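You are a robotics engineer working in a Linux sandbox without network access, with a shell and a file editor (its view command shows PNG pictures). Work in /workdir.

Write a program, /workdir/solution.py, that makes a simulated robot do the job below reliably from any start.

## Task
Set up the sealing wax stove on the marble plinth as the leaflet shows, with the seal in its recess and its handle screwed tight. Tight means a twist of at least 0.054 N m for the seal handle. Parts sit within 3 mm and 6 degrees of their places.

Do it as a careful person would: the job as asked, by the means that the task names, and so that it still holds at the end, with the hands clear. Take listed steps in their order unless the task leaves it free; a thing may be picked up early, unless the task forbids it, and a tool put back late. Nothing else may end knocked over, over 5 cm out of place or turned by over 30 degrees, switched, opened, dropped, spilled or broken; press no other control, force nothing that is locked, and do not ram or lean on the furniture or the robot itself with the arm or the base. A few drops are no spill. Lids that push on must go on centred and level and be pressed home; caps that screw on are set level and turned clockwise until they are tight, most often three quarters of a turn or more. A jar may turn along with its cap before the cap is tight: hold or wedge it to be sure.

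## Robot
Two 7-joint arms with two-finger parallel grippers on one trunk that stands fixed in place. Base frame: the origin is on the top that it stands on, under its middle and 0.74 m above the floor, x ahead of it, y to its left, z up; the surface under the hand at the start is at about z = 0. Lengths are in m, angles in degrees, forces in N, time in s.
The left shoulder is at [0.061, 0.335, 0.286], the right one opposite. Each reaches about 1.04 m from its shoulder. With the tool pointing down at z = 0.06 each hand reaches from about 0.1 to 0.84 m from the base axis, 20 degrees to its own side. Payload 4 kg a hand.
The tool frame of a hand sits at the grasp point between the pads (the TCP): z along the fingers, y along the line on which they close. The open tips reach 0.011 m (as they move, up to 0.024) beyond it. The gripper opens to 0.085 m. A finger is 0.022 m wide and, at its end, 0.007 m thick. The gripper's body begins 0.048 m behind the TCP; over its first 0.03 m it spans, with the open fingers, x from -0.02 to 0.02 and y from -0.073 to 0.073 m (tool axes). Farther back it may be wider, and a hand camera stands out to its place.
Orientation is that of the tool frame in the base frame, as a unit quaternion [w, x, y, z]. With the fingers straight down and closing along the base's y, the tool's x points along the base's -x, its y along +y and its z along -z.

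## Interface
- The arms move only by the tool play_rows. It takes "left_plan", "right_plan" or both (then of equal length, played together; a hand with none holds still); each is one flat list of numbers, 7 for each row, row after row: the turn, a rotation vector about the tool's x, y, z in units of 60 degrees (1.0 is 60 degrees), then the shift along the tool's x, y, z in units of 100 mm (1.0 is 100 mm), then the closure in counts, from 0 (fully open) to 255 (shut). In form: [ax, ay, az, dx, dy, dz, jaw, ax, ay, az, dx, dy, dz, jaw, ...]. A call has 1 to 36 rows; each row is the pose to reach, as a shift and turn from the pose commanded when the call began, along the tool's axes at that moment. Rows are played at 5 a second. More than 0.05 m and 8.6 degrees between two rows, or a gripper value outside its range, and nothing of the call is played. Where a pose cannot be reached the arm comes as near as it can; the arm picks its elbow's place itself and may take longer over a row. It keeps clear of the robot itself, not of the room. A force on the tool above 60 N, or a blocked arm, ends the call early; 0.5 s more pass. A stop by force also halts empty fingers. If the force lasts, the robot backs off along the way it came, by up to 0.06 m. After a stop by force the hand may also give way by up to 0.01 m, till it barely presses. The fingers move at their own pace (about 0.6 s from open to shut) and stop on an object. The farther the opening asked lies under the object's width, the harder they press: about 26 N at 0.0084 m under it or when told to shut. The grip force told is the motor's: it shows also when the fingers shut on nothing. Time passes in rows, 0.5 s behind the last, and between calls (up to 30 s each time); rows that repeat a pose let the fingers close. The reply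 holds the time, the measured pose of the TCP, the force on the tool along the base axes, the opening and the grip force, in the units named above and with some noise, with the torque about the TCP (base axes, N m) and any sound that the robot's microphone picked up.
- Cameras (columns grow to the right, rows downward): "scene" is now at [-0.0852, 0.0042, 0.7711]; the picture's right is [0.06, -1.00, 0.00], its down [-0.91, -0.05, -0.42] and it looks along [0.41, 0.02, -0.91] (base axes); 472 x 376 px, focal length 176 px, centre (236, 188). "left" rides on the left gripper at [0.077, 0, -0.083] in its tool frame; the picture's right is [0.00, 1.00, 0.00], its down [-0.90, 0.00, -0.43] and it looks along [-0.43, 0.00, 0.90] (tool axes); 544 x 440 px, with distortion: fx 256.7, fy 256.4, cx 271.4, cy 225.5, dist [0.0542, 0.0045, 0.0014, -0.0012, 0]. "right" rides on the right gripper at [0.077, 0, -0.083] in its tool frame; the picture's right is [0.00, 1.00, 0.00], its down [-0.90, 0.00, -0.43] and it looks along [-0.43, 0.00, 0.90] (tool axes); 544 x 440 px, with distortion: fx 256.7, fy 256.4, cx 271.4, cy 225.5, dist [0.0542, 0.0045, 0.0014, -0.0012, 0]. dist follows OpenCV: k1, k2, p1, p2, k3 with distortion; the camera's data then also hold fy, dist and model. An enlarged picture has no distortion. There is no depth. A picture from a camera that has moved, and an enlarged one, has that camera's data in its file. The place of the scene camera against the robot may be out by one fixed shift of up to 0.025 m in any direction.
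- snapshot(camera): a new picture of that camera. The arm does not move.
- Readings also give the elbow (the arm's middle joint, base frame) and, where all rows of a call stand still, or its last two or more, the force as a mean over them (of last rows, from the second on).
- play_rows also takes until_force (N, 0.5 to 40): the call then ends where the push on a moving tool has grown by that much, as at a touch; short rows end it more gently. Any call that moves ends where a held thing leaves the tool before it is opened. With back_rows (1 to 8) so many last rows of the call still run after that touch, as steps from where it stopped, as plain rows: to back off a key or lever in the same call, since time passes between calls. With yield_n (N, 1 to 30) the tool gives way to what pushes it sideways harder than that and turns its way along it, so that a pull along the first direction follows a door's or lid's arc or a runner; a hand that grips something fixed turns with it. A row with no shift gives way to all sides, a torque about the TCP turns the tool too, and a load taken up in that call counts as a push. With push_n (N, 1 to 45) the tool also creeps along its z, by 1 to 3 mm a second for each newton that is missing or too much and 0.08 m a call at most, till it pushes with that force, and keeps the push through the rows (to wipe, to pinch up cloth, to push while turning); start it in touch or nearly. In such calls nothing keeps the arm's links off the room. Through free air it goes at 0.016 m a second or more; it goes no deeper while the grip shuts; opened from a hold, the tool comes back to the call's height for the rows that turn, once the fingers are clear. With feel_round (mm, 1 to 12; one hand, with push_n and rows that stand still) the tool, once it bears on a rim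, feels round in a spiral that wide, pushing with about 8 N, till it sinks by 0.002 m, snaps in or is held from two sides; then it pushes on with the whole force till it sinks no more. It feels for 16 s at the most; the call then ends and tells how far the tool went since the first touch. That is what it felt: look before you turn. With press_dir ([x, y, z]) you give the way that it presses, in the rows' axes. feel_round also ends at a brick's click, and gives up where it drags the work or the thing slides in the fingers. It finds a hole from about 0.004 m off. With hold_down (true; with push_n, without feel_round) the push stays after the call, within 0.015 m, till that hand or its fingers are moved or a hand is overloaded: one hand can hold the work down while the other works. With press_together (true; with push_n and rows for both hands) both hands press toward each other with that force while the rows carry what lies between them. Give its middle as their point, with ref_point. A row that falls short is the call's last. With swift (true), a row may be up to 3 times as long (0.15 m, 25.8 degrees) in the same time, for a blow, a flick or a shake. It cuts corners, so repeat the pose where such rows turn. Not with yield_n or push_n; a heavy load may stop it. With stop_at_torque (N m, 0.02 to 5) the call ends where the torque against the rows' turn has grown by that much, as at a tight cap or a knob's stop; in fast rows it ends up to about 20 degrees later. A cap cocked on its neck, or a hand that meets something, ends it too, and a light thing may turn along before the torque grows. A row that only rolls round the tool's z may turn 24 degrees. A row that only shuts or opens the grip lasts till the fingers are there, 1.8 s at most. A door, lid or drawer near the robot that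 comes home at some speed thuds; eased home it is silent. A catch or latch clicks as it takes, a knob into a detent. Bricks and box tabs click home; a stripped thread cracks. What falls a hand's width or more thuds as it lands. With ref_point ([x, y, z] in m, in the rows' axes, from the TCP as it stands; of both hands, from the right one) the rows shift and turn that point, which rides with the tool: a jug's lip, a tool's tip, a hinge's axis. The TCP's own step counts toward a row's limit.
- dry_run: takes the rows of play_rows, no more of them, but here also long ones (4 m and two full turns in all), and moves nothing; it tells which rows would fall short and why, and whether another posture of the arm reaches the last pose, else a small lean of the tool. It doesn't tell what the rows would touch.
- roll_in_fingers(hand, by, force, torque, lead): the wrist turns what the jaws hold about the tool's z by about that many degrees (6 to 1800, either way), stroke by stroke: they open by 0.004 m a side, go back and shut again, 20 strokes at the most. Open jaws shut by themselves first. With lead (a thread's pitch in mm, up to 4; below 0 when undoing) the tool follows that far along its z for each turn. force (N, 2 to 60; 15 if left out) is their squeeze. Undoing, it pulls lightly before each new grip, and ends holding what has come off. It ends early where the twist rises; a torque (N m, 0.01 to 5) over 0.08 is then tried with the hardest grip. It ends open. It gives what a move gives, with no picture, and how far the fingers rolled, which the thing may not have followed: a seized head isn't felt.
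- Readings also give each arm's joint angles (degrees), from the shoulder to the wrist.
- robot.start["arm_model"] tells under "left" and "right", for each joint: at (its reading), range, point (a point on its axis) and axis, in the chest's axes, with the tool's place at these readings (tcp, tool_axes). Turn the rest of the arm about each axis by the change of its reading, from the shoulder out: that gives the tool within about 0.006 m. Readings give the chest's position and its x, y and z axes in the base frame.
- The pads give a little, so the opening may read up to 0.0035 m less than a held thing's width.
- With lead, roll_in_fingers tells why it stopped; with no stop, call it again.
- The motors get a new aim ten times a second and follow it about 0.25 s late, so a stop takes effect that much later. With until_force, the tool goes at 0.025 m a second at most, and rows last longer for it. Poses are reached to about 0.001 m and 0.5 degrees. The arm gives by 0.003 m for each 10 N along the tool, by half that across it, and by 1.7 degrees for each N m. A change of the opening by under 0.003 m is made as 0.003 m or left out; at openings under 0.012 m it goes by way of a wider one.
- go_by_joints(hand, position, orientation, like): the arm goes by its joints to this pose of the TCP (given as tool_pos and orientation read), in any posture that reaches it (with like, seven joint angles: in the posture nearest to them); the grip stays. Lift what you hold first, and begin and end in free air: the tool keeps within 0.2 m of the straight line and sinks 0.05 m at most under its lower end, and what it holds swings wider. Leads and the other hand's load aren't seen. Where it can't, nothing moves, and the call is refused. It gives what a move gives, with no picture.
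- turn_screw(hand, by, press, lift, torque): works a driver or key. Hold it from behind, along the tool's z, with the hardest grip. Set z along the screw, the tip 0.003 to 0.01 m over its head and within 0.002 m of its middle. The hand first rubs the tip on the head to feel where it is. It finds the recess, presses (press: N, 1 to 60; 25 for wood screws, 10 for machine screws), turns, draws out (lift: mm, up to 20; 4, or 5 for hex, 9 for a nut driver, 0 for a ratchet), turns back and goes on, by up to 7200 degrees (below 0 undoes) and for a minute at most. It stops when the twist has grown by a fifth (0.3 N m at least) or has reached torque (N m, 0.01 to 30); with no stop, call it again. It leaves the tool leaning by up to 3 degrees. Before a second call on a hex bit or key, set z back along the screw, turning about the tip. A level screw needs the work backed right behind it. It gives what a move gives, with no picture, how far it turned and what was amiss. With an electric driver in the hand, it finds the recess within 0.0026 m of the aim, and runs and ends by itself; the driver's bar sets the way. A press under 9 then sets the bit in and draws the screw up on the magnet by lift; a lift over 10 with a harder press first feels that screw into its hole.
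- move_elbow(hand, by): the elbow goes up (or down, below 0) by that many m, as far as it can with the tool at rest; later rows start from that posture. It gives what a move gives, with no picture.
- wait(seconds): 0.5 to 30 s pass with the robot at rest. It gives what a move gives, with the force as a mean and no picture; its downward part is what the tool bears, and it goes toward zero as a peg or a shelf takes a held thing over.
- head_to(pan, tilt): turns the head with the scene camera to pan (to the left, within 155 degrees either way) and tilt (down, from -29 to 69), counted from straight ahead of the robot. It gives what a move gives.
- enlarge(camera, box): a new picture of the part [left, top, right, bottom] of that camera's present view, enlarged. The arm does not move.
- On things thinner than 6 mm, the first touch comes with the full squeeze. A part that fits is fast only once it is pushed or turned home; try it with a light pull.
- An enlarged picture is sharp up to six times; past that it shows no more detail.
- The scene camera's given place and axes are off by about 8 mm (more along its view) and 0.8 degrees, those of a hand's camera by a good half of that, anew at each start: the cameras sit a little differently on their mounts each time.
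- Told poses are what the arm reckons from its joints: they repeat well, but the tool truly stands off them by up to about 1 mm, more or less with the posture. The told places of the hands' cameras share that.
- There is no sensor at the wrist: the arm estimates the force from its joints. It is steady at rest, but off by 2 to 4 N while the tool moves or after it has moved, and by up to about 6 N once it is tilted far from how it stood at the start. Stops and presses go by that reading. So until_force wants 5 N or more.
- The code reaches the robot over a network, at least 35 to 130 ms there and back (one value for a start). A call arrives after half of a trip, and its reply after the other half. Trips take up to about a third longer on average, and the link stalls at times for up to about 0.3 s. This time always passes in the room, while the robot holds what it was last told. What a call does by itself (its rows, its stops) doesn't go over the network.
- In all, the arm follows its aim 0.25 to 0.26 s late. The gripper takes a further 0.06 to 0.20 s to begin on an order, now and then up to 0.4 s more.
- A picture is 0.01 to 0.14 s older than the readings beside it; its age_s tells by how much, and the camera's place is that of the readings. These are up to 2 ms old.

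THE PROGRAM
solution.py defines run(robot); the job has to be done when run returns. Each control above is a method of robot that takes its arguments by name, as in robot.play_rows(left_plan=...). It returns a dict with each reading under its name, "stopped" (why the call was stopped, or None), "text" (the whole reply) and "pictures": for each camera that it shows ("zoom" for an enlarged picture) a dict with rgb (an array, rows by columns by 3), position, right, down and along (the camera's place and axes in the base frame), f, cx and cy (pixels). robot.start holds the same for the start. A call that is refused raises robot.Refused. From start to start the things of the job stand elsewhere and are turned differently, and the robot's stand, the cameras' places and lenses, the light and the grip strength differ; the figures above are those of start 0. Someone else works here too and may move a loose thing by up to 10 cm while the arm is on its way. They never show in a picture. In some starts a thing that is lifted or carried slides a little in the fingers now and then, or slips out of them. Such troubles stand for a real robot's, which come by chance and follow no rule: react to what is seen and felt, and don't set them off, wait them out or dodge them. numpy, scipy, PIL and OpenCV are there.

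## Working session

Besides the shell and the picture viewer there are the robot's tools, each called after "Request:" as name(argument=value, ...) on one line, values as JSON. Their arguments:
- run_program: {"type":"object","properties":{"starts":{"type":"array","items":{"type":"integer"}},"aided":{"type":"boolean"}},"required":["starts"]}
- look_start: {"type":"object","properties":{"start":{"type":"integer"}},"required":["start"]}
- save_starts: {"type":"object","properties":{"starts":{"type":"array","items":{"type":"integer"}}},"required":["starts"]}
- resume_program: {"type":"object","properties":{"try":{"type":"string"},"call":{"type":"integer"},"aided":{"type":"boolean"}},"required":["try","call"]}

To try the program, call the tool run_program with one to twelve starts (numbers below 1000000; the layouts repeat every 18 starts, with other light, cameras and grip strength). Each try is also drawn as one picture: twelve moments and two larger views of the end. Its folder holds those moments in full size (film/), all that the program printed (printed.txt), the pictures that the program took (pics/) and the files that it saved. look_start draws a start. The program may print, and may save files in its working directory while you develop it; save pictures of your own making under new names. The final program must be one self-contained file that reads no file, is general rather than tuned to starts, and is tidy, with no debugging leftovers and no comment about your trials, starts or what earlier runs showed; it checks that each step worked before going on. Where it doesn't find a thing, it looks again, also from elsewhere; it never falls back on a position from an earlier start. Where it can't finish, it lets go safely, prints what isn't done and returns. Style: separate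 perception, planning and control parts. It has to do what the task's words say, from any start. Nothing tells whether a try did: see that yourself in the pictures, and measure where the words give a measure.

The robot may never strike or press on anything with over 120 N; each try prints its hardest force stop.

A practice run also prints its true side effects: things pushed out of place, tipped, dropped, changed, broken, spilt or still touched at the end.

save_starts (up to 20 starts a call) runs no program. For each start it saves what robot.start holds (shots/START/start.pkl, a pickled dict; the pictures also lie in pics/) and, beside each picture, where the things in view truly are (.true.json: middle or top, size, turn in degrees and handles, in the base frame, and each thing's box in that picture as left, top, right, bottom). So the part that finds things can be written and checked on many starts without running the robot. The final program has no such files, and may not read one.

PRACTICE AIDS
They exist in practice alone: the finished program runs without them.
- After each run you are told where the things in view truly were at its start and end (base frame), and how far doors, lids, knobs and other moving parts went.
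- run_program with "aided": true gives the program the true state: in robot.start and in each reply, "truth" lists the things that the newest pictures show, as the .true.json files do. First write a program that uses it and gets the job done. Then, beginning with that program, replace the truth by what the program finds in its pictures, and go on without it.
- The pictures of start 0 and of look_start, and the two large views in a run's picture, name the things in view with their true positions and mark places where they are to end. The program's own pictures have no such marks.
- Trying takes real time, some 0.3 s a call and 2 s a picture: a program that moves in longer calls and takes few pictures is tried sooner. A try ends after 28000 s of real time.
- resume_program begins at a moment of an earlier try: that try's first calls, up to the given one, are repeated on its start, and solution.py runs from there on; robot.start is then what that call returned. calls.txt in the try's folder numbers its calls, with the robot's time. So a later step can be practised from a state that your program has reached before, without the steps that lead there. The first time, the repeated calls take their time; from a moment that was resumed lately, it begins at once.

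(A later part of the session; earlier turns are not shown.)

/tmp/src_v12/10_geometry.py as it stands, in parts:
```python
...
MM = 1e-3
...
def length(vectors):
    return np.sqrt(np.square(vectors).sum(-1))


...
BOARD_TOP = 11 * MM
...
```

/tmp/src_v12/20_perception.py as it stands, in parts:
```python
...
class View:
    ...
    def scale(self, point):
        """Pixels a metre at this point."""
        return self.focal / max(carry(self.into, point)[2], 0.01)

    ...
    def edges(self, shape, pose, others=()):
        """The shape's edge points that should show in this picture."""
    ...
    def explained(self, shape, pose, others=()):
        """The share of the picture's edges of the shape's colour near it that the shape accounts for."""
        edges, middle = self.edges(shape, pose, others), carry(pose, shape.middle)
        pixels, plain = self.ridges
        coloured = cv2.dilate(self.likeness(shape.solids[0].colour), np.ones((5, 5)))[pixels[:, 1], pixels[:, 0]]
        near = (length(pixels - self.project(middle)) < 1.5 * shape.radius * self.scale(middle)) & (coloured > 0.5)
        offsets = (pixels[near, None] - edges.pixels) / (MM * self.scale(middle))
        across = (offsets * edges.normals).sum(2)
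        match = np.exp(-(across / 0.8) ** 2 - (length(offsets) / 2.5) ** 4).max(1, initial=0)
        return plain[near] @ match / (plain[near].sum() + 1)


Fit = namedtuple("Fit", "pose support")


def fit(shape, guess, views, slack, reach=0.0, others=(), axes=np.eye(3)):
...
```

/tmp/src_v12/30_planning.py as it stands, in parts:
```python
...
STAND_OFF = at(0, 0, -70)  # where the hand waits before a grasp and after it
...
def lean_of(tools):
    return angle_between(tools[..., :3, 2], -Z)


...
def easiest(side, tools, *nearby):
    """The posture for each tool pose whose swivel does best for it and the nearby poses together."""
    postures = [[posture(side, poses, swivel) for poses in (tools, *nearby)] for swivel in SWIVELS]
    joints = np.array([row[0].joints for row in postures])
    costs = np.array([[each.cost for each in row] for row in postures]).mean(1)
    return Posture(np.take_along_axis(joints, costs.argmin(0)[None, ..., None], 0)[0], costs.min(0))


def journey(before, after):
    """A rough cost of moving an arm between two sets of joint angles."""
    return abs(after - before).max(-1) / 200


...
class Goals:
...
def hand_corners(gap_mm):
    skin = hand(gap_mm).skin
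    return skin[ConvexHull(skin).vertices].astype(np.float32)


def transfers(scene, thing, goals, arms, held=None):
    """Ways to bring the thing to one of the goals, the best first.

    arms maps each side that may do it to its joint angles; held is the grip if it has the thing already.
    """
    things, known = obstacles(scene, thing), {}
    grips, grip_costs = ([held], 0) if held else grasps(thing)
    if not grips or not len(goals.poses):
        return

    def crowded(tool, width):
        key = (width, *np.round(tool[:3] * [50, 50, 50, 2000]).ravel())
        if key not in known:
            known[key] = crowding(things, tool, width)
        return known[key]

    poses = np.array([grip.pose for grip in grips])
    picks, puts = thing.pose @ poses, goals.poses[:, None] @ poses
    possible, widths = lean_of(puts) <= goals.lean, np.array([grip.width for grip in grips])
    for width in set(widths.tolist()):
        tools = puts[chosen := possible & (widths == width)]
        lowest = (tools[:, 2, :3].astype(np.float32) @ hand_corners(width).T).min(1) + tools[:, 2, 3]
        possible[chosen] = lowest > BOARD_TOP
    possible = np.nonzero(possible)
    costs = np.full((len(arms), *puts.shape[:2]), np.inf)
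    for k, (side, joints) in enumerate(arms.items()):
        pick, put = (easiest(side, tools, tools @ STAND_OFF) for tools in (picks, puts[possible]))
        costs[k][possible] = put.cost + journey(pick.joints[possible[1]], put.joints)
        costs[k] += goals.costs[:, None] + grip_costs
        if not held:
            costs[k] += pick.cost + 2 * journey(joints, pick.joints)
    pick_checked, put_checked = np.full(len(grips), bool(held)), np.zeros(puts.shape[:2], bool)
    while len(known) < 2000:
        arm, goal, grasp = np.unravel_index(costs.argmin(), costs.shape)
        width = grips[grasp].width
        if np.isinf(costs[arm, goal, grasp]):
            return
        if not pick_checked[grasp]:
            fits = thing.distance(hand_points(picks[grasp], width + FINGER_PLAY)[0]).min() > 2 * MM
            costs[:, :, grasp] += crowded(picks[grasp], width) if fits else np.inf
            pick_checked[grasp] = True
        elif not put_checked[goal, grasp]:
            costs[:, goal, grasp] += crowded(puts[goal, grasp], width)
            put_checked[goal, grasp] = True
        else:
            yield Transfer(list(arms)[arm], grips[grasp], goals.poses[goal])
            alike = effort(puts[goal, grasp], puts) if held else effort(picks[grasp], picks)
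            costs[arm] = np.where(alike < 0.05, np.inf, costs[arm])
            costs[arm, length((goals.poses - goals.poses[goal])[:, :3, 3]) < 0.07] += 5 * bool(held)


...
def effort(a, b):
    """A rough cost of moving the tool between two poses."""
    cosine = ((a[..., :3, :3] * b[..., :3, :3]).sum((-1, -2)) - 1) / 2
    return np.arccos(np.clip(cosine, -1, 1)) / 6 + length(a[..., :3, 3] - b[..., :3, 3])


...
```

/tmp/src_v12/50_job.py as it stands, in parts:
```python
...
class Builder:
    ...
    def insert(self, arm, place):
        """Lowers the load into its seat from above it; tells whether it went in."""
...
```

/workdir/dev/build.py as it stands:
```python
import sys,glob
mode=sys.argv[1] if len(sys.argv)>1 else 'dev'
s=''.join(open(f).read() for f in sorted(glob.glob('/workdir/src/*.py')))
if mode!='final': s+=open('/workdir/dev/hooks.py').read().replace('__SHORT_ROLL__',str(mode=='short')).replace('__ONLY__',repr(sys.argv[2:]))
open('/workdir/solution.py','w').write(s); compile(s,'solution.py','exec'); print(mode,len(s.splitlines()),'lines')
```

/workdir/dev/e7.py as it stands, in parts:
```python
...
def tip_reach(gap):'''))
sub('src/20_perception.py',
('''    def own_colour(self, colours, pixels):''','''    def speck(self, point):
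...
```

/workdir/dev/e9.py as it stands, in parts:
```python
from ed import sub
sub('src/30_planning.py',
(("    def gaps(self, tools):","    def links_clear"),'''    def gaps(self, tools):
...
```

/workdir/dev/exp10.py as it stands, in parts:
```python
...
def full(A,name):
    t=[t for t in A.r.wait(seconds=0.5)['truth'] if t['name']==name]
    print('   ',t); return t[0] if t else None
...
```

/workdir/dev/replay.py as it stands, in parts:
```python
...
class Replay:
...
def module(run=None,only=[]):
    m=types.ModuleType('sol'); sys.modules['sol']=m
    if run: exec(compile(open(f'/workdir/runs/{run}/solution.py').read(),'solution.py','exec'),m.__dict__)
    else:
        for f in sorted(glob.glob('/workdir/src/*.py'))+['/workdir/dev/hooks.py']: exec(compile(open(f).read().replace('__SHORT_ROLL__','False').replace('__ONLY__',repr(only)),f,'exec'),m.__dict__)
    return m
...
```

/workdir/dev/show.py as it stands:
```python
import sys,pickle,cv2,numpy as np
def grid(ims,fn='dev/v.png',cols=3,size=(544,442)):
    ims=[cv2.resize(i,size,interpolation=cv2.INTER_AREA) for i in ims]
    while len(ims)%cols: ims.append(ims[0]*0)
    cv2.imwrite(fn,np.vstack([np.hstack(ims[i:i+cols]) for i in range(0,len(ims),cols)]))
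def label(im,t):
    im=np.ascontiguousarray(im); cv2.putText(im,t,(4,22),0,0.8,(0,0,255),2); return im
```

View /workdir/runs/040_start200/film.png

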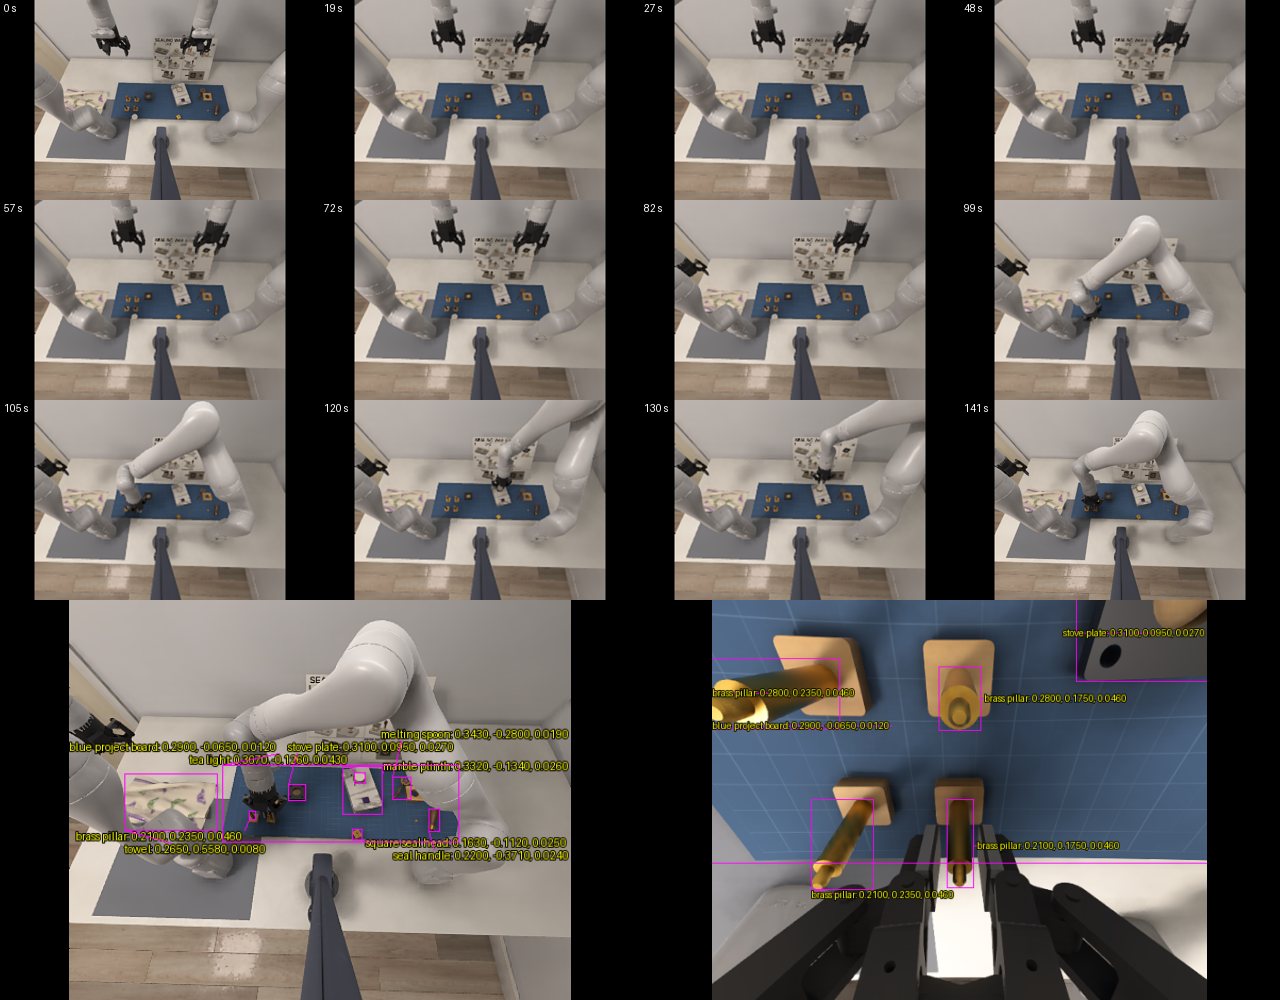

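```bash
cd /workdir && python - <<'E'
import sys; sys.path.insert(0,'dev'); from ed import sub
sub('src/20_perception.py',(('        offsets = (pixels[near, None] - edges.pixels)','\n\nFit = namedtuple'),'''        matches = []
        for batch in np.array_split(pixels[near], 1 + near.sum() // 200):
            offsets = (batch[:, None] - edges.pixels) / (MM * self.scale(middle))
            across = (offsets * edges.normals).sum(2)
            matches.append(np.exp(-(across / 0.8) ** 2 - (length(offsets) / 2.5) ** 4).max(1, initial=0))
        return plain[near] @ np.concatenate(matches) / (plain[near].sum() + 1)
'''))
sub('src/30_planning.py',
('''def transfers(scene, thing, goals, arms, held=None):''','''def usable_puts(goals, grips):
    """The tool poses at the goals that lean little enough and stay above the board.

    They come in batches, to spare memory: the goals' indices, the grips' indices, and the poses.
    """
    poses, widths = np.array([grip.pose for grip in grips]), np.array([grip.width for grip in grips])
    size = 1 + 20000 // len(grips)
    for first in range(0, len(goals.poses), size):
        puts = goals.poses[first:first + size, None] @ poses
        usable = lean_of(puts) <= goals.lean
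        for width in set(widths.tolist()):
            tools = puts[chosen := usable & (widths == width)]
            lowest = (tools[:, 2, :3].astype(np.float32) @ hand_corners(width).T).min(1) + tools[:, 2, 3]
            usable[chosen] = lowest > BOARD_TOP
        goal, grasp = np.nonzero(usable)
        yield first + goal, grasp, puts[usable]


def transfers(scene, thing, goals, arms, held=None):'''),
(('''    poses = np.array([grip.pose for grip in grips])
    picks, puts''','    while len(known) < 2000'),'''    picks = thing.pose @ np.array([grip.pose for grip in grips])
    costs = np.full((len(arms), len(goals.poses), len(grips)), np.inf)
    for k, (side, joints) in enumerate(arms.items()):
        pick = easiest(side, picks, picks @ STAND_OFF)
        for goal, grasp, puts in usable_puts(goals, grips):
            put = easiest(side, puts, puts @ STAND_OFF)
            costs[k, goal, grasp] = put.cost + journey(pick.joints[grasp], put.joints)
        costs[k] += goals.costs[:, None] + grip_costs
        if not held:
            costs[k] += pick.cost + 2 * journey(joints, pick.joints)
    pick_checked, put_checked = np.full(len(grips), bool(held)), np.zeros(costs.shape[1:], bool)
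'''),
('''        width = grips[grasp].width
''','''        width, put = grips[grasp].width, goals.poses[goal] @ grips[grasp].pose
'''),
('crowded(puts[goal, grasp], width)','crowded(put, width)'),
('alike = effort(puts[goal, grasp], puts) if held else','alike = effort(put, goals.poses[:, None] @ held.pose) if held else'))
E
grep -n "^def transfers" -A46 src/30_planning.py
cd dev && cat > same.py <<'E'
"""the present sources on a try's recorded replies: how far their commands differ from the recorded ones, and peak memory"""
import replay,sys,resource,io,contextlib,time,numpy as np
for run in sys.argv[1:]:
    m=replay.module(None,['force=2']); R=replay.Replay(run); t=time.process_time()
    try:
        with contextlib.redirect_stdout(io.StringIO()): m.run(R)
    except replay.Done as e: print('ended',e)
    worst=0
    for (n,a,_),(k,b,_) in zip(m._LOG,R.log):
        assert n==k and a.keys()==b.keys()
        for key in a: worst=max(worst,float(a[key]!=b[key]) if isinstance(a[key],str) else np.abs(np.subtract(a[key],b[key],dtype=float)).max())
    print(run,len(m._LOG),'of',len(R.log),'calls, largest difference',worst,'peak MB',resource.getrusage(resource.RUSAGE_SELF).ru_maxrss//1024,'cpu',round(time.process_time()-t),flush=True)
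E
timeout 570 bash par.sh same.py 039_start182 039_start181 039_start187 039_start194
```

```text
303:def transfers(scene, thing, goals, arms, held=None):
304-    """Ways to bring the thing to one of the goals, the best first.
305-
306-    arms maps each side that may do it to its joint angles; held is the grip if it has the thing already.
307-    """
308-    things, known = obstacles(scene, thing), {}
309-    grips, grip_costs = ([held], 0) if held else grasps(thing)
310-    if not grips or not len(goals.poses):
311-        return
312-
313-    def crowded(tool, width):
314-        key = (width, *np.round(tool[:3] * [50, 50, 50, 2000]).ravel())
315-        if key not in known:
316-            known[key] = crowding(things, tool, width)
317-        return known[key]
318-
319-    picks = thing.pose @ np.array([grip.pose for grip in grips])
320-    costs = np.full((len(arms), len(goals.poses), len(grips)), np.inf)
321-    for k, (side, joints) in enumerate(arms.items()):
322-        pick = easiest(side, picks, picks @ STAND_OFF)
323-        for goal, grasp, puts in usable_puts(goals, grips):
324-            put = easiest(side, puts, puts @ STAND_OFF)
325-            costs[k, goal, grasp] = put.cost + journey(pick.joints[grasp], put.joints)
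326-        costs[k] += goals.costs[:, None] + grip_costs
327-        if not held:
328-            costs[k] += pick.cost + 2 * journey(joints, pick.joints)
329-    pick_checked, put_checked = np.full(len(grips), bool(held)), np.zeros(costs.shape[1:], bool)
330-    while len(known) < 2000:
331-        arm, goal, grasp = np.unravel_index(costs.argmin(), costs.shape)
332-        width, put = grips[grasp].width, goals.poses[goal] @ grips[grasp].pose
333-        if np.isinf(costs[arm, goal, grasp]):
334-            return
335-        if not pick_checked[grasp]:
336-            fits = thing.distance(hand_points(picks[grasp], width + FINGER_PLAY)[0]).min() > 2 * MM
337-            costs[:, :, grasp] += crowded(picks[grasp], width) if fits else np.inf
338-            pick_checked[grasp] = True
339-        elif not put_checked[goal, grasp]:
340-            costs[:, goal, grasp] += crowded(put, width)
341-            put_checked[goal, grasp] = True
342-        else:
343-            yield Transfer(list(arms)[arm], grips[grasp], goals.poses[goal])
344-            alike = effort(put, goals.poses[:, None] @ held.pose) if held else effort(picks[grasp], picks)
345-            costs[arm] = np.where(alike < 0.05, np.inf, costs[arm])
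346-            costs[arm, length((goals.poses - goals.poses[goal])[:, :3, 3]) < 0.07] += 5 * bool(held)
347-
348-
349-def slideways(scene, thing):
039_start182 282 of 282 calls, largest difference 0 peak MB 215 cpu 183
039_start187 319 of 319 calls, largest difference 0 peak MB 273 cpu 191
039_start181 287 of 287 calls, largest difference 0 peak MB 214 cpu 206
039_start194 356 of 356 calls, largest difference 0 peak MB 286 cpu 209
```

```bash
cd /workdir; ls; cp -r src /tmp/src_v13; python dev/build.py final; wc -l solution.py; awk 'length>120' solution.py | head; python -m pyflakes solution.py 2>&1 | head; free -m
```

```text
dev
pics
runs
shots
solution.py
src
start0
final 2120 lines
2120 solution.py
python3.13: No module named pyflakes
               total        used        free      shared  buff/cache   available
Mem:            3984         371        3401          13         446        3612
Swap:              0           0           0
```

```bash
cd /workdir; python - <<'E'
import ast,re,collections
src=open('solution.py').read()
t=ast.parse(src)
names=collections.Counter(re.findall(r'[A-Za-z_][A-Za-z_0-9]*',src))
for n in ast.walk(t):
    if isinstance(n,(ast.FunctionDef,ast.ClassDef)) and names[n.name]<2: print('unused',n.name,n.lineno)
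for n in t.body:
    if isinstance(n,ast.Assign):
        for x in ast.walk(n.targets[0]):
            if isinstance(x,ast.Name) and names[x.id]<2: print('unused const',x.id)
    if isinstance(n,(ast.Import,ast.ImportFrom)):
        for a in n.names:
            nm=(a.asname or a.name).split('.')[0]
            if names[nm]<2: print('unused import',nm)
E
grep -n -i -E 'open\(|pickle|truth|debug|trial|start [0-9]|earlier run|imwrite|np\.save|TODO' solution.py; grep -n 'print(' solution.py; sed -n 1,60p solution.py
```

```text
unused __iter__ 1678
1924:                print(f"{part.shape.name}: {trouble}")
2117:        print(f"Stopped: {trouble}")
2120:    print(f"Not done: {'; '.join(undone)}." if undone else "The stove is set up and the seal's handle is tight.")
"""Sets up the sealing wax stove as its leaflet shows.

The file has five parts: shapes, perception, planning, control and the job itself.
Lengths are in metres (shape tables in millimetres), angles in degrees, poses 4 x 4 matrices.
"""
from collections import namedtuple
from contextlib import suppress
from dataclasses import dataclass, field
from functools import cached_property, lru_cache
from itertools import islice, product

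import cv2
import numpy as np
from scipy.spatial import ConvexHull
from scipy.spatial.transform import Rotation

MM = 1e-3
X, Y, Z = np.eye(3)


# ======================================================================================
# Shapes: poses, solids, and the things of the job
# ======================================================================================

def shift(offset):
    pose = np.eye(4)
    pose[:3, 3] = offset
    return pose


def at(x, y, z):
    return shift(np.array([x, y, z]) * MM)


def turn(axis, degrees=1.0):
    """The pose that turns about axis by degrees times the length of axis."""
    pose = np.eye(4)
    pose[:3, :3] = cv2.Rodrigues(np.radians(np.asarray(axis, float) * degrees))[0]
    return pose


def turn_about(point, axis, degrees=1.0):
    return shift(point) @ turn(axis, degrees) @ shift(-np.asarray(point))


def inverse(pose):
    result = np.eye(4)
    result[:3, :3] = pose[:3, :3].T
    result[:3, 3] = -pose[:3, 3] @ pose[:3, :3]
    return result


def carry(pose, points):
    return points @ pose[:3, :3].T + pose[:3, 3]


def length(vectors):
    return np.sqrt(np.square(vectors).sum(-1))
```

Request:
run_program(starts=[207,208,209,210,211,212,213,214,215,216,217,218])

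```text
start 207: the program ran to its end; ended at 728 s after 323 calls; force stops 0; side effects: none; picture: runs/041_start207/film.png
truly, at the start (base frame, m): marble plinth middle [0.29, -0.156, 0.026], turned 69.0 degrees; tea light middle [0.161, 0.082, 0.019], turned -43.0 degrees; brass pillar middle [0.21, 0.235, 0.046], turned -90.0 degrees; brass pillar middle [0.21, 0.175, 0.046], turned -90.0 degrees; brass pillar middle [0.28, 0.235, 0.046], turned -90.0 degrees; brass pillar middle [0.28, 0.175, 0.046], turned -90.0 degrees; stove plate middle [0.31, 0.095, 0.027], turned -90.0 degrees; melting spoon middle [0.339, -0.345, 0.025], turned -5.0 degrees; square seal head middle [0.151, -0.092, 0.025], turned 145.0 degrees; seal handle middle [0.196, -0.288, 0.024], turned -12.0 degrees; wax stove leaflet middle [0.55, -0.071, 0.133], turned -91.0 degrees; blue project board middle [0.29, -0.065, 0.012], turned -90.0 degrees
truly, at the end (base frame, m): marble plinth middle [0.29, -0.156, 0.026], turned 69.0 degrees; tea light middle [0.278, -0.189, 0.043], turned -27.0 degrees; brass pillar middle [0.25, -0.2, 0.059], turned -170.0 degrees; brass pillar middle [0.29, -0.215, 0.059], turned -5.0 degrees; brass pillar middle [0.304, -0.177, 0.059], turned 174.0 degrees; brass pillar middle [0.265, -0.162, 0.059], turned -104.0 degrees; stove plate middle [0.277, -0.188, 0.087], turned -22.0 degrees; melting spoon middle [0.265, -0.22, 0.094], turned 69.0 degrees; seal handle middle [0.309, -0.107, 0.085], turned 78.0 degrees; towel middle [0.265, 0.558, 0.008], its own corners [[0.384, 0.708, 0.003], [0.202, 0.722, 0.001], [0.188, 0.407, 0.001], [0.317, 0.402, 0.001]], 44% lying open
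pillar: it has slid in the fingers
pillar: it has slid in the fingers
The stove is set up and the seal's handle is tight.

start 208: the program ran to its end; ended at 693 s after 306 calls; force stops 0; side effects: none; picture: runs/041_start208/film.png
truly, at the start (base frame, m): marble plinth middle [0.358, -0.15, 0.026], turned -20.0 degrees; tea light middle [0.4, 0.152, 0.019], turned 120.0 degrees; brass pillar middle [0.323, 0.182, 0.046], turned -90.0 degrees; brass pillar middle [0.323, 0.122, 0.046], turned -90.0 degrees; stove plate middle [0.353, 0.042, 0.027], turned -90.0 degrees; melting spoon middle [0.393, -0.391, 0.024], turned -72.0 degrees; square seal head middle [0.238, -0.32, 0.025], turned -143.0 degrees; seal handle middle [0.168, -0.348, 0.017], turned 85.0 degrees; wax stove leaflet middle [0.614, -0.15, 0.133], turned -90.0 degrees; blue project board middle [0.332, -0.118, 0.012], turned -90.0 degrees
truly, at the end (base frame, m): marble plinth middle [0.358, -0.15, 0.026], turned -20.0 degrees; tea light middle [0.325, -0.139, 0.043], turned 114.0 degrees; brass pillar middle [0.313, -0.111, 0.059], turned -65.0 degrees; brass pillar middle [0.299, -0.151, 0.059], turned -65.0 degrees; brass pillar middle [0.338, -0.165, 0.059], turned -80.0 degrees; brass pillar middle [0.352, -0.126, 0.059], turned -90.0 degrees; stove plate middle [0.325, -0.139, 0.087], turned -110.0 degrees; melting spoon middle [0.292, -0.126, 0.094], turned -20.0 degrees; square seal head middle [0.407, -0.168, 0.043], turned -110.0 degrees; seal handle middle [0.407, -0.168, 0.085], turned -54.0 degrees; towel middle [0.315, 0.508, 0.008], its own corners [[0.434, 0.658, 0.003], [0.252, 0.672, 0.001], [0.238, 0.357, 0.001], [0.368, 0.351, 0.001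]], 44% lying open
seal head: it has slipped out of the fingers
The stove is set up and the seal's handle is tight.

start 209: the program ran to its end; ended at 664 s after 287 calls; force stops 0; side effects: none; picture: runs/041_start209/film.png
truly, at the start (base frame, m): marble plinth middle [0.3, 0.035, 0.026], turned -90.0 degrees; tea light middle [0.399, 0.095, 0.019], turned -96.0 degrees; brass pillar middle [0.26, 0.335, 0.046], turned -90.0 degrees; brass pillar middle [0.26, 0.275, 0.046], turned -90.0 degrees; brass pillar middle [0.33, 0.335, 0.046], turned -90.0 degrees; brass pillar middle [0.33, 0.275, 0.046], turned -90.0 degrees; stove plate middle [0.36, 0.195, 0.027], turned -90.0 degrees; melting spoon middle [0.448, -0.26, 0.019], turned 75.0 degrees; square seal head middle [0.162, -0.114, 0.011], turned -86.0 degrees; seal handle middle [0.275, -0.185, 0.024], turned -79.0 degrees; blue project board middle [0.34, 0.035, 0.012], turned -90.0 degrees; wax stove leaflet middle [0.597, 0.073, 0.133], turned -89.0 degrees; towel middle [0.315, 0.658, 0.008], its own corners [[0.434, 0.808, 0.003], [0.252, 0.822, 0.001], [0.238, 0.507, 0.001], [0.367, 0.502, 0.001]], 44% lying open
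truly, at the end (base frame, m): marble plinth middle [0.3, 0.035, 0.026], turned -90.0 degrees; tea light middle [0.299, 0.07, 0.043], turned -75.0 degrees; brass pillar middle [0.321, 0.091, 0.059], turned -75.0 degrees; brass pillar middle [0.279, 0.091, 0.059], turned -81.0 degrees; brass pillar middle [0.279, 0.049, 0.059], turned -105.0 degrees; brass pillar middle [0.321, 0.049, 0.059], turned -90.0 degrees; stove plate middle [0.3, 0.07, 0.087], turned -90.0 degrees; melting spoon middle [0.301, 0.104, 0.094], turned -91.0 degrees; square seal head middle [0.3, -0.017, 0.043], turned 0.0 degrees; seal handle middle [0.3, -0.017, 0.085], turned -41.0 degrees; towel middle [0.315, 0.658, 0.008], its own corners [[0.434, 0.808, 0.003], [0.252, 0.822, 0.001], [0.238, 0.507, 0.001], [0.367, 0.502, 0.001]], 44% lying open
The stove is set up and the seal's handle is tight.

start 210: the program ran to its end; ended at 680 s after 304 calls; force stops 0; side effects: none; picture: runs/041_start210/film.png
truly, at the start (base frame, m): marble plinth middle [0.327, -0.201, 0.026], turned -19.0 degrees; tea light middle [0.403, 0.172, 0.019], turned -167.0 degrees; brass pillar middle [0.33, 0.235, 0.046], turned -90.0 degrees; brass pillar middle [0.33, 0.175, 0.046], turned -90.0 degrees; stove plate middle [0.36, 0.095, 0.027], turned -90.0 degrees; melting spoon middle [0.283, -0.397, 0.019], turned 41.0 degrees; square seal head middle [0.162, -0.113, 0.014], turned 75.0 degrees; seal handle middle [0.129, -0.331, 0.013], turned -20.0 degrees; wax stove leaflet middle [0.595, -0.065, 0.133], turned -90.0 degrees; blue project board middle [0.34, -0.065, 0.012], turned -90.0 degrees
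truly, at the end (base frame, m): marble plinth middle [0.327, -0.201, 0.026], turned -19.0 degrees; tea light middle [0.294, -0.19, 0.043], turned 92.0 degrees; brass pillar middle [0.281, -0.163, 0.059], turned -64.0 degrees; brass pillar middle [0.267, -0.202, 0.059], turned -64.0 degrees; brass pillar middle [0.308, -0.216, 0.059], turned -79.0 degrees; brass pillar middle [0.321, -0.176, 0.059], turned -79.0 degrees; stove plate middle [0.294, -0.19, 0.087], turned 162.0 degrees; melting spoon middle [0.26, -0.178, 0.094], turned -19.0 degrees; square seal head middle [0.376, -0.218, 0.043], turned 72.0 degrees; seal handle middle [0.376, -0.218, 0.085], turned 18.0 degrees; towel middle [0.315, 0.558, 0.008], its own corners [[0.434, 0.708, 0.003], [0.252, 0.722, 0.001], [0.238, 0.407, 0.001], [0.367, 0.402, 0.001]], 44% lying open
tea light: the fingers didn't get hold of it
The stove is set up and the seal's handle is tight.

start 211: the program ran to its end; ended at 697 s after 300 calls; force stops 0; side effects: none; picture: runs/041_start211/film.png
truly, at the start (base frame, m): marble plinth middle [0.383, -0.13, 0.026], turned -170.0 degrees; tea light middle [0.424, 0.012, 0.019], turned 34.0 degrees; brass pillar middle [0.33, 0.285, 0.046], turned -90.0 degrees; brass pillar middle [0.33, 0.225, 0.046], turned -90.0 degrees; stove plate middle [0.36, 0.145, 0.027], turned -90.0 degrees; melting spoon middle [0.398, -0.325, 0.024], turned -76.0 degrees; square seal head middle [0.174, -0.054, 0.012], turned 26.0 degrees; seal handle middle [0.163, -0.146, 0.013], turned -161.0 degrees; wax stove leaflet middle [0.609, 0.049, 0.133], turned -92.0 degrees; blue project board middle [0.34, -0.015, 0.012], turned -90.0 degrees
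truly, at the end (base frame, m): marble plinth middle [0.383, -0.13, 0.026], turned -170.0 degrees; tea light middle [0.418, -0.123, 0.043], turned 27.0 degrees; brass pillar middle [0.441, -0.14, 0.059], turned -110.0 degrees; brass pillar middle [0.435, -0.099, 0.059], turned -95.0 degrees; brass pillar middle [0.393, -0.106, 0.059], turned -80.0 degrees; brass pillar middle [0.4, -0.148, 0.059], turned -95.0 degrees; stove plate middle [0.417, -0.123, 0.087], turned -170.0 degrees; melting spoon middle [0.45, -0.117, 0.094], turned -170.0 degrees; square seal head middle [0.332, -0.139, 0.043], turned 101.0 degrees; seal handle middle [0.332, -0.139, 0.085], turned -29.0 degrees; towel middle [0.315, 0.608, 0.008], its own corners [[0.434, 0.758, 0.003], [0.252, 0.772, 0.001], [0.238, 0.457, 0.001], [0.368, 0.451, 0.001]], 44% lying open
seal head: the fingers didn't get hold of it
The stove is set up and the seal's handle is tight.

start 212: the program ran to its end; ended at 610 s after 265 calls; force stops 0; side effects: none; picture: runs/041_start212/film.png
truly, at the start (base frame, m): marble plinth middle [0.298, 0.004, 0.026], turned 91.0 degrees; tea light middle [0.213, 0.257, 0.019], turned -114.0 degrees; brass pillar middle [0.26, 0.275, 0.046], turned -90.0 degrees; brass pillar middle [0.33, 0.335, 0.046], turned -90.0 degrees; brass pillar middle [0.33, 0.275, 0.046], turned -90.0 degrees; stove plate middle [0.36, 0.195, 0.027], turned -90.0 degrees; melting spoon middle [0.483, -0.219, 0.015], turned 167.0 degrees; square seal head middle [0.214, -0.275, 0.025], turned 131.0 degrees; seal handle middle [0.173, -0.23, 0.018], turned -121.0 degrees; blue project board middle [0.34, 0.035, 0.012], turned -90.0 degrees; wax stove leaflet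 middle [0.595, 0.047, 0.133], turned -91.0 degrees; towel middle [0.315, 0.658, 0.008], its own corners [[0.434, 0.808, 0.003], [0.252, 0.822, 0.001], [0.238, 0.507, 0.001], [0.367, 0.502, 0.001]], 44% lying open
truly, at the end (base frame, m): marble plinth middle [0.298, 0.004, 0.026], turned 91.0 degrees; tea light middle [0.298, -0.031, 0.043], turned -115.0 degrees; brass pillar middle [0.278, -0.052, 0.059], turned -75.0 degrees; brass pillar middle [0.32, -0.052, 0.059], turned -60.0 degrees; brass pillar middle [0.319, -0.01, 0.059], turned -89.0 degrees; brass pillar middle [0.277, -0.01, 0.059], turned -89.0 degrees; stove plate middle [0.298, -0.031, 0.087], turned -90.0 degrees; melting spoon middle [0.299, -0.067, 0.094], turned 91.0 degrees; seal handle middle [0.298, 0.056, 0.085], turned -31.0 degrees; towel middle [0.315, 0.658, 0.008], its own corners [[0.434, 0.808, 0.003], [0.252, 0.822, 0.001], [0.238, 0.507, 0.001], [0.367, 0.502, 0.001]], 44% lying open
The stove is set up and the seal's handle is tight.

start 213: the program ran to its end; ended at 702 s after 300 calls; force stops 0; side effects: none; picture: runs/041_start213/film.png
truly, at the start (base frame, m): marble plinth middle [0.275, -0.066, 0.026], turned 162.0 degrees; tea light middle [0.429, -0.022, 0.019], turned -85.0 degrees; brass pillar middle [0.26, 0.235, 0.046], turned -90.0 degrees; brass pillar middle [0.26, 0.175, 0.046], turned -90.0 degrees; brass pillar middle [0.33, 0.235, 0.046], turned -90.0 degrees; brass pillar middle [0.33, 0.175, 0.046], turned -90.0 degrees; stove plate middle [0.36, 0.095, 0.027], turned -90.0 degrees; melting spoon middle [0.47, -0.371, 0.015], turned 149.0 degrees; square seal head middle [0.162, -0.298, 0.011], turned -176.0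 degrees; seal handle middle [0.155, -0.349, 0.013], turned 131.0 degrees; wax stove leaflet middle [0.605, -0.06, 0.133], turned -92.0 degrees; blue project board middle [0.34, -0.065, 0.012], turned -90.0 degrees; towel middle [0.315, 0.558, 0.008], its own corners [[0.434, 0.708, 0.003], [0.252, 0.722, 0.001], [0.238, 0.407, 0.001], [0.368, 0.401, 0.001]], 44% lying open
truly, at the end (base frame, m): marble plinth middle [0.275, -0.066, 0.026], turned 162.0 degrees; tea light middle [0.309, -0.077, 0.043], turned -101.0 degrees; brass pillar middle [0.322, -0.104, 0.059], turned 171.0 degrees; brass pillar middle [0.335, -0.064, 0.059], turned -74.0 degrees; brass pillar middle [0.295, -0.051, 0.059], turned -108.0 degrees; brass pillar middle [0.282, -0.091, 0.059], turned -138.0 degrees; stove plate middle [0.308, -0.077, 0.087], turned -108.0 degrees; melting spoon middle [0.341, -0.088, 0.094], turned 162.0 degrees; square seal head middle [0.226, -0.05, 0.043], turned -17.0 degrees; seal handle middle [0.226, -0.05, 0.085], turned 3.0 degrees; towel middle [0.315, 0.558, 0.008], its own corners [[0.434, 0.708, 0.003], [0.252, 0.722, 0.001], [0.238, 0.407, 0.001], [0.368, 0.401, 0.001]], 44% lying open
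The stove is set up and the seal's handle is tight.

start 214: the program ran to its end; ended at 641 s after 285 calls; force stops 0; side effects: none; picture: runs/041_start214/film.png
truly, at the start (base frame, m): marble plinth middle [0.38, -0.207, 0.026], turned 149.0 degrees; tea light middle [0.211, 0.044, 0.019], turned -34.0 degrees; brass pillar middle [0.33, 0.117, 0.046], turned -90.0 degrees; brass pillar middle [0.33, 0.057, 0.046], turned -90.0 degrees; stove plate middle [0.36, -0.023, 0.027], turned -90.0 degrees; melting spoon middle [0.298, -0.474, 0.019], turned -42.0 degrees; square seal head middle [0.173, -0.111, 0.012], turned 159.0 degrees; seal handle middle [0.189, -0.342, 0.017], turned -168.0 degrees; wax stove leaflet middle [0.604, -0.176, 0.133], turned -89.0 degrees; blue project board middle [0.341, -0.183, 0.012], turned -90.0 degrees; towel middle [0.315, 0.458, 0.008], its own corners [[0.434, 0.608, 0.003], [0.252, 0.622, 0.001], [0.238, 0.307, 0.001], [0.367, 0.302, 0.001]], 44% lying open
truly, at the end (base frame, m): marble plinth middle [0.38, -0.207, 0.026], turned 149.0 degrees; tea light middle [0.41, -0.224, 0.043], turned -71.0 degrees; brass pillar middle [0.417, -0.254, 0.059], turned 179.0 degrees; brass pillar middle [0.438, -0.217, 0.059], turned -90.0 degrees; brass pillar middle [0.402, -0.195, 0.059], turned -127.0 degrees; brass pillar middle [0.381, -0.232, 0.059], turned -91.0 degrees; stove plate middle [0.41, -0.225, 0.087], turned -120.0 degrees; melting spoon middle [0.441, -0.243, 0.094], turned 149.0 degrees; square seal head middle [0.335, -0.18, 0.043], turned 61.0 degrees; seal handle middle [0.335, -0.18, 0.085], turned -6.0 degrees; towel middle [0.315, 0.458, 0.008], its own corners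 [[0.434, 0.608, 0.003], [0.252, 0.622, 0.001], [0.238, 0.307, 0.001], [0.367, 0.302, 0.001]], 44% lying open
The stove is set up and the seal's handle is tight.

start 215: the program ran to its end; ended at 666 s after 275 calls; force stops 0; side effects: none; picture: runs/041_start215/film.png
truly, at the start (base frame, m): marble plinth middle [0.303, -0.198, 0.026], turned -59.0 degrees; tea light middle [0.341, -0.052, 0.019], turned -3.0 degrees; brass pillar middle [0.21, 0.185, 0.046], turned -90.0 degrees; brass pillar middle [0.21, 0.125, 0.046], turned -90.0 degrees; brass pillar middle [0.28, 0.185, 0.046], turned -90.0 degrees; brass pillar middle [0.28, 0.125, 0.046], turned -90.0 degrees; stove plate middle [0.31, 0.045, 0.027], turned -90.0 degrees; melting spoon middle [0.35, -0.473, 0.019], turned 119.0 degrees; square seal head middle [0.138, -0.138, 0.02], turned 121.0 degrees; seal handle middle [0.112, -0.201, 0.013], turned -102.0 degrees; wax stove leaflet middle [0.556, -0.21, 0.133], turned -88.0 degrees; blue project board middle [0.29, -0.115, 0.012], turned -90.0 degrees
truly, at the end (base frame, m): marble plinth middle [0.303, -0.198, 0.026], turned -59.0 degrees; tea light middle [0.286, -0.168, 0.043], turned -24.0 degrees; brass pillar middle [0.293, -0.139, 0.059], turned -45.0 degrees; brass pillar middle [0.257, -0.16, 0.059], turned -60.0 degrees; brass pillar middle [0.278, -0.197, 0.059], turned -74.0 degrees; brass pillar middle [0.314, -0.175, 0.059], turned -59.0 degrees; stove plate middle [0.285, -0.168, 0.087], turned -150.0 degrees; melting spoon middle [0.268, -0.137, 0.094], turned -59.0 degrees; square seal head middle [0.33, -0.243, 0.043], turned -59.0 degrees; seal handle middle [0.33, -0.243, 0.085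], turned -119.0 degrees; towel middle [0.265, 0.508, 0.008], its own corners [[0.384, 0.658, 0.003], [0.202, 0.672, 0.001], [0.188, 0.357, 0.001], [0.317, 0.352, 0.001]], 44% lying open
The stove is set up and the seal's handle is tight.

start 216: the program ran to its end; ended at 626 s after 261 calls; force stops 0; side effects: none; picture: runs/041_start216/film.png
truly, at the start (base frame, m): marble plinth middle [0.335, 0.036, 0.026], turned 160.0 degrees; tea light middle [0.25, 0.219, 0.019], turned 139.0 degrees; brass pillar middle [0.26, 0.275, 0.046], turned -90.0 degrees; brass pillar middle [0.33, 0.335, 0.046], turned -90.0 degrees; brass pillar middle [0.33, 0.275, 0.046], turned -90.0 degrees; stove plate middle [0.36, 0.195, 0.027], turned -90.0 degrees; melting spoon middle [0.356, -0.284, 0.024], turned -109.0 degrees; square seal head middle [0.188, -0.261, 0.014], turned 88.0 degrees; seal handle middle [0.147, -0.047, 0.013], turned -99.0 degrees; blue project board middle [0.34, 0.035, 0.012], turned -90.0 degrees; wax stove leaflet middle [0.612, -0.037, 0.133], turned -89.0 degrees; towel middle [0.315, 0.658, 0.008], its own corners [[0.434, 0.808, 0.003], [0.252, 0.822, 0.001], [0.238, 0.507, 0.001], [0.367, 0.502, 0.001]], 44% lying open
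truly, at the end (base frame, m): marble plinth middle [0.335, 0.036, 0.026], turned 160.0 degrees; tea light middle [0.368, 0.025, 0.043], turned 100.0 degrees; brass pillar middle [0.38, -0.003, 0.059], turned -80.0 degrees; brass pillar middle [0.395, 0.036, 0.059], turned -101.0 degrees; brass pillar middle [0.356, 0.051, 0.059], turned -80.0 degrees; brass pillar middle [0.341, 0.012, 0.059], turned -111.0 degrees; stove plate middle [0.368, 0.024, 0.087], turned -110.0 degrees; melting spoon middle [0.401, 0.012, 0.094], turned 160.0 degrees; square seal head middle [0.286, 0.054, 0.043], turned 72.0 degrees; seal handle middle [0.286, 0.054, 0.085], turned 95.0 degrees; towel middle [0.315, 0.658, 0.008], its own corners [[0.434, 0.808, 0.003], [0.252, 0.822, 0.001], [0.238, 0.507, 0.001], [0.367, 0.502, 0.001]], 44% lying open
The stove is set up and the seal's handle is tight.

start 217: the program ran to its end; ended at 612 s after 249 calls; force stops 0; side effects: none; picture: runs/041_start217/film.png
truly, at the start (base frame, m): marble plinth middle [0.355, -0.088, 0.026], turned -19.0 degrees; tea light middle [0.208, 0.042, 0.019], turned 45.0 degrees; brass pillar middle [0.26, 0.235, 0.046], turned -90.0 degrees; brass pillar middle [0.26, 0.175, 0.046], turned -90.0 degrees; brass pillar middle [0.33, 0.235, 0.046], turned -90.0 degrees; brass pillar middle [0.33, 0.175, 0.046], turned -90.0 degrees; stove plate middle [0.36, 0.095, 0.027], turned -90.0 degrees; melting spoon middle [0.394, -0.325, 0.024], turned -31.0 degrees; square seal head middle [0.205, -0.23, 0.025], turned -61.0 degrees; seal handle middle [0.236, -0.321, 0.024], turned 142.0 degrees; wax stove leaflet middle [0.605, -0.097, 0.133], turned -90.0 degrees; blue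 project board middle [0.34, -0.065, 0.012], turned -90.0 degrees; towel middle [0.315, 0.558, 0.008], its own corners [[0.434, 0.708, 0.003], [0.252, 0.722, 0.001], [0.238, 0.407, 0.001], [0.367, 0.402, 0.001]], 44% lying open
truly, at the end (base frame, m): marble plinth middle [0.355, -0.088, 0.026], turned -19.0 degrees; tea light middle [0.322, -0.076, 0.043], turned 35.0 degrees; brass pillar middle [0.308, -0.05, 0.059], turned -154.0 degrees; brass pillar middle [0.295, -0.09, 0.059], turned -154.0 degrees; brass pillar middle [0.336, -0.103, 0.059], turned -93.0 degrees; brass pillar middle [0.348, -0.063, 0.059], turned -139.0 degrees; stove plate middle [0.322, -0.076, 0.087], turned -109.0 degrees; melting spoon middle [0.288, -0.065, 0.094], turned -19.0 degrees; square seal head middle [0.405, -0.104, 0.043], turned -19.0 degrees; seal handle middle [0.405, -0.104, 0.085], turned -40.0 degrees; towel middle [0.315, 0.558, 0.008], its own corners [[0.434, 0.708, 0.003], [0.252, 0.722, 0.001], [0.238, 0.407, 0.001], [0.367, 0.402, 0.001]], 44% lying open
The stove is set up and the seal's handle is tight.

start 218: the program ran to its end; ended at 645 s after 265 calls; force stops 0; side effects: none; picture: runs/041_start218/film.png
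truly, at the start (base frame, m): marble plinth middle [0.332, -0.134, 0.026], turned -166.0 degrees; tea light middle [0.154, 0.175, 0.019], turned -90.0 degrees; brass pillar middle [0.21, 0.235, 0.046], turned -90.0 degrees; brass pillar middle [0.21, 0.175, 0.046], turned -90.0 degrees; brass pillar middle [0.28, 0.235, 0.046], turned -90.0 degrees; brass pillar middle [0.28, 0.175, 0.046], turned -90.0 degrees; stove plate middle [0.31, 0.095, 0.027], turned -90.0 degrees; melting spoon middle [0.343, -0.28, 0.019], turned -34.0 degrees; square seal head middle [0.163, -0.112, 0.025], turned 31.0 degrees; seal handle middle [0.221, -0.371, 0.024], turned -122.0 degrees; wax stove leaflet middle [0.561, -0.142, 0.133], turned -89.0 degrees; blue project board middle [0.29, -0.065, 0.012], turned -90.0 degrees
truly, at the end (base frame, m): marble plinth middle [0.332, -0.134, 0.026], turned -166.0 degrees; tea light middle [0.366, -0.125, 0.043], turned -135.0 degrees; brass pillar middle [0.392, -0.14, 0.059], turned -121.0 degrees; brass pillar middle [0.382, -0.1, 0.059], turned -91.0 degrees; brass pillar middle [0.341, -0.109, 0.059], turned -81.0 degrees; brass pillar middle [0.351, -0.151, 0.059], turned -127.0 degrees; stove plate middle [0.366, -0.124, 0.087], turned -166.0 degrees; melting spoon middle [0.401, -0.116, 0.094], turned -165.0 degrees; square seal head middle [0.282, -0.146, 0.043], turned 104.0 degrees; seal handle middle [0.282, -0.146, 0.085], turned -47.0 degrees; towel middle [0.265, 0.558, 0.008], its own corners [[0.384, 0.708, 0.003], [0.202, 0.722, 0.001], [0.188, 0.407, 0.001], [0.317, 0.402, 0.001]], 44% lying open
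The stove is set up and the seal's handle is tight.
```

```bash
cd /workdir; cat dev/sh2.py; for s in 207 212; do ls runs/041_start$s; ls runs/041_start$s/pics | grep png | tail -8; tail -12 runs/041_start$s/calls.txt | cut -c1-220; done
```

```text
"""python sh2.py RUN:pic,pic RUN:pic ..."""
import sys,glob,cv2
from show import *
ims=[]
for a in sys.argv[1:]:
    run,ks=a.split(':'); run=run.replace('_','_start'); fs=sorted(glob.glob(f'/workdir/runs/{run}/pics/*_zoom.png'))
    ims+=[label(cv2.imread(fs[int(k)-1]),f"{a.split(':')[0]}:{k}") for k in ks.split(',')]
grid(ims,'/workdir/dev/v.png',cols=4 if len(ims)>6 else 3,size=(400,325) if len(ims)>6 else (544,442))
calls.txt
film
film.png
pics
printed.txt
solution.py
333_zoom.png
336_zoom.png
343_zoom.png
346_zoom.png
355_zoom.png
358_zoom.png
361_zoom.png
364_zoom.png
312 702.9 s enlarge
313 711.2 s go_by_joints
314 712.6 s play_rows
315 712.6 s enlarge
316 716.3 s go_by_joints
317 717.3 s play_rows
318 717.3 s enlarge
319 719.1 s go_by_joints
320 720.1 s play_rows
321 720.1 s enlarge
322 724.3 s go_by_joints
323 727.7 s go_by_joints
calls.txt
film
film.png
pics
printed.txt
solution.py
275_zoom.png
278_zoom.png
282_zoom.png
285_zoom.png
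294_zoom.png
297_zoom.png
300_zoom.png
301_zoom.png
254 590.7 s play_rows
255 591.7 s play_rows
256 591.8 s enlarge
257 596.8 s go_by_joints
258 598.1 s play_rows
259 598.2 s enlarge
260 602.1 s go_by_joints
261 603.1 s play_rows
262 603.1 s enlarge
263 603.9 s enlarge
264 607.6 s go_by_joints
265 610.5 s go_by_joints
```

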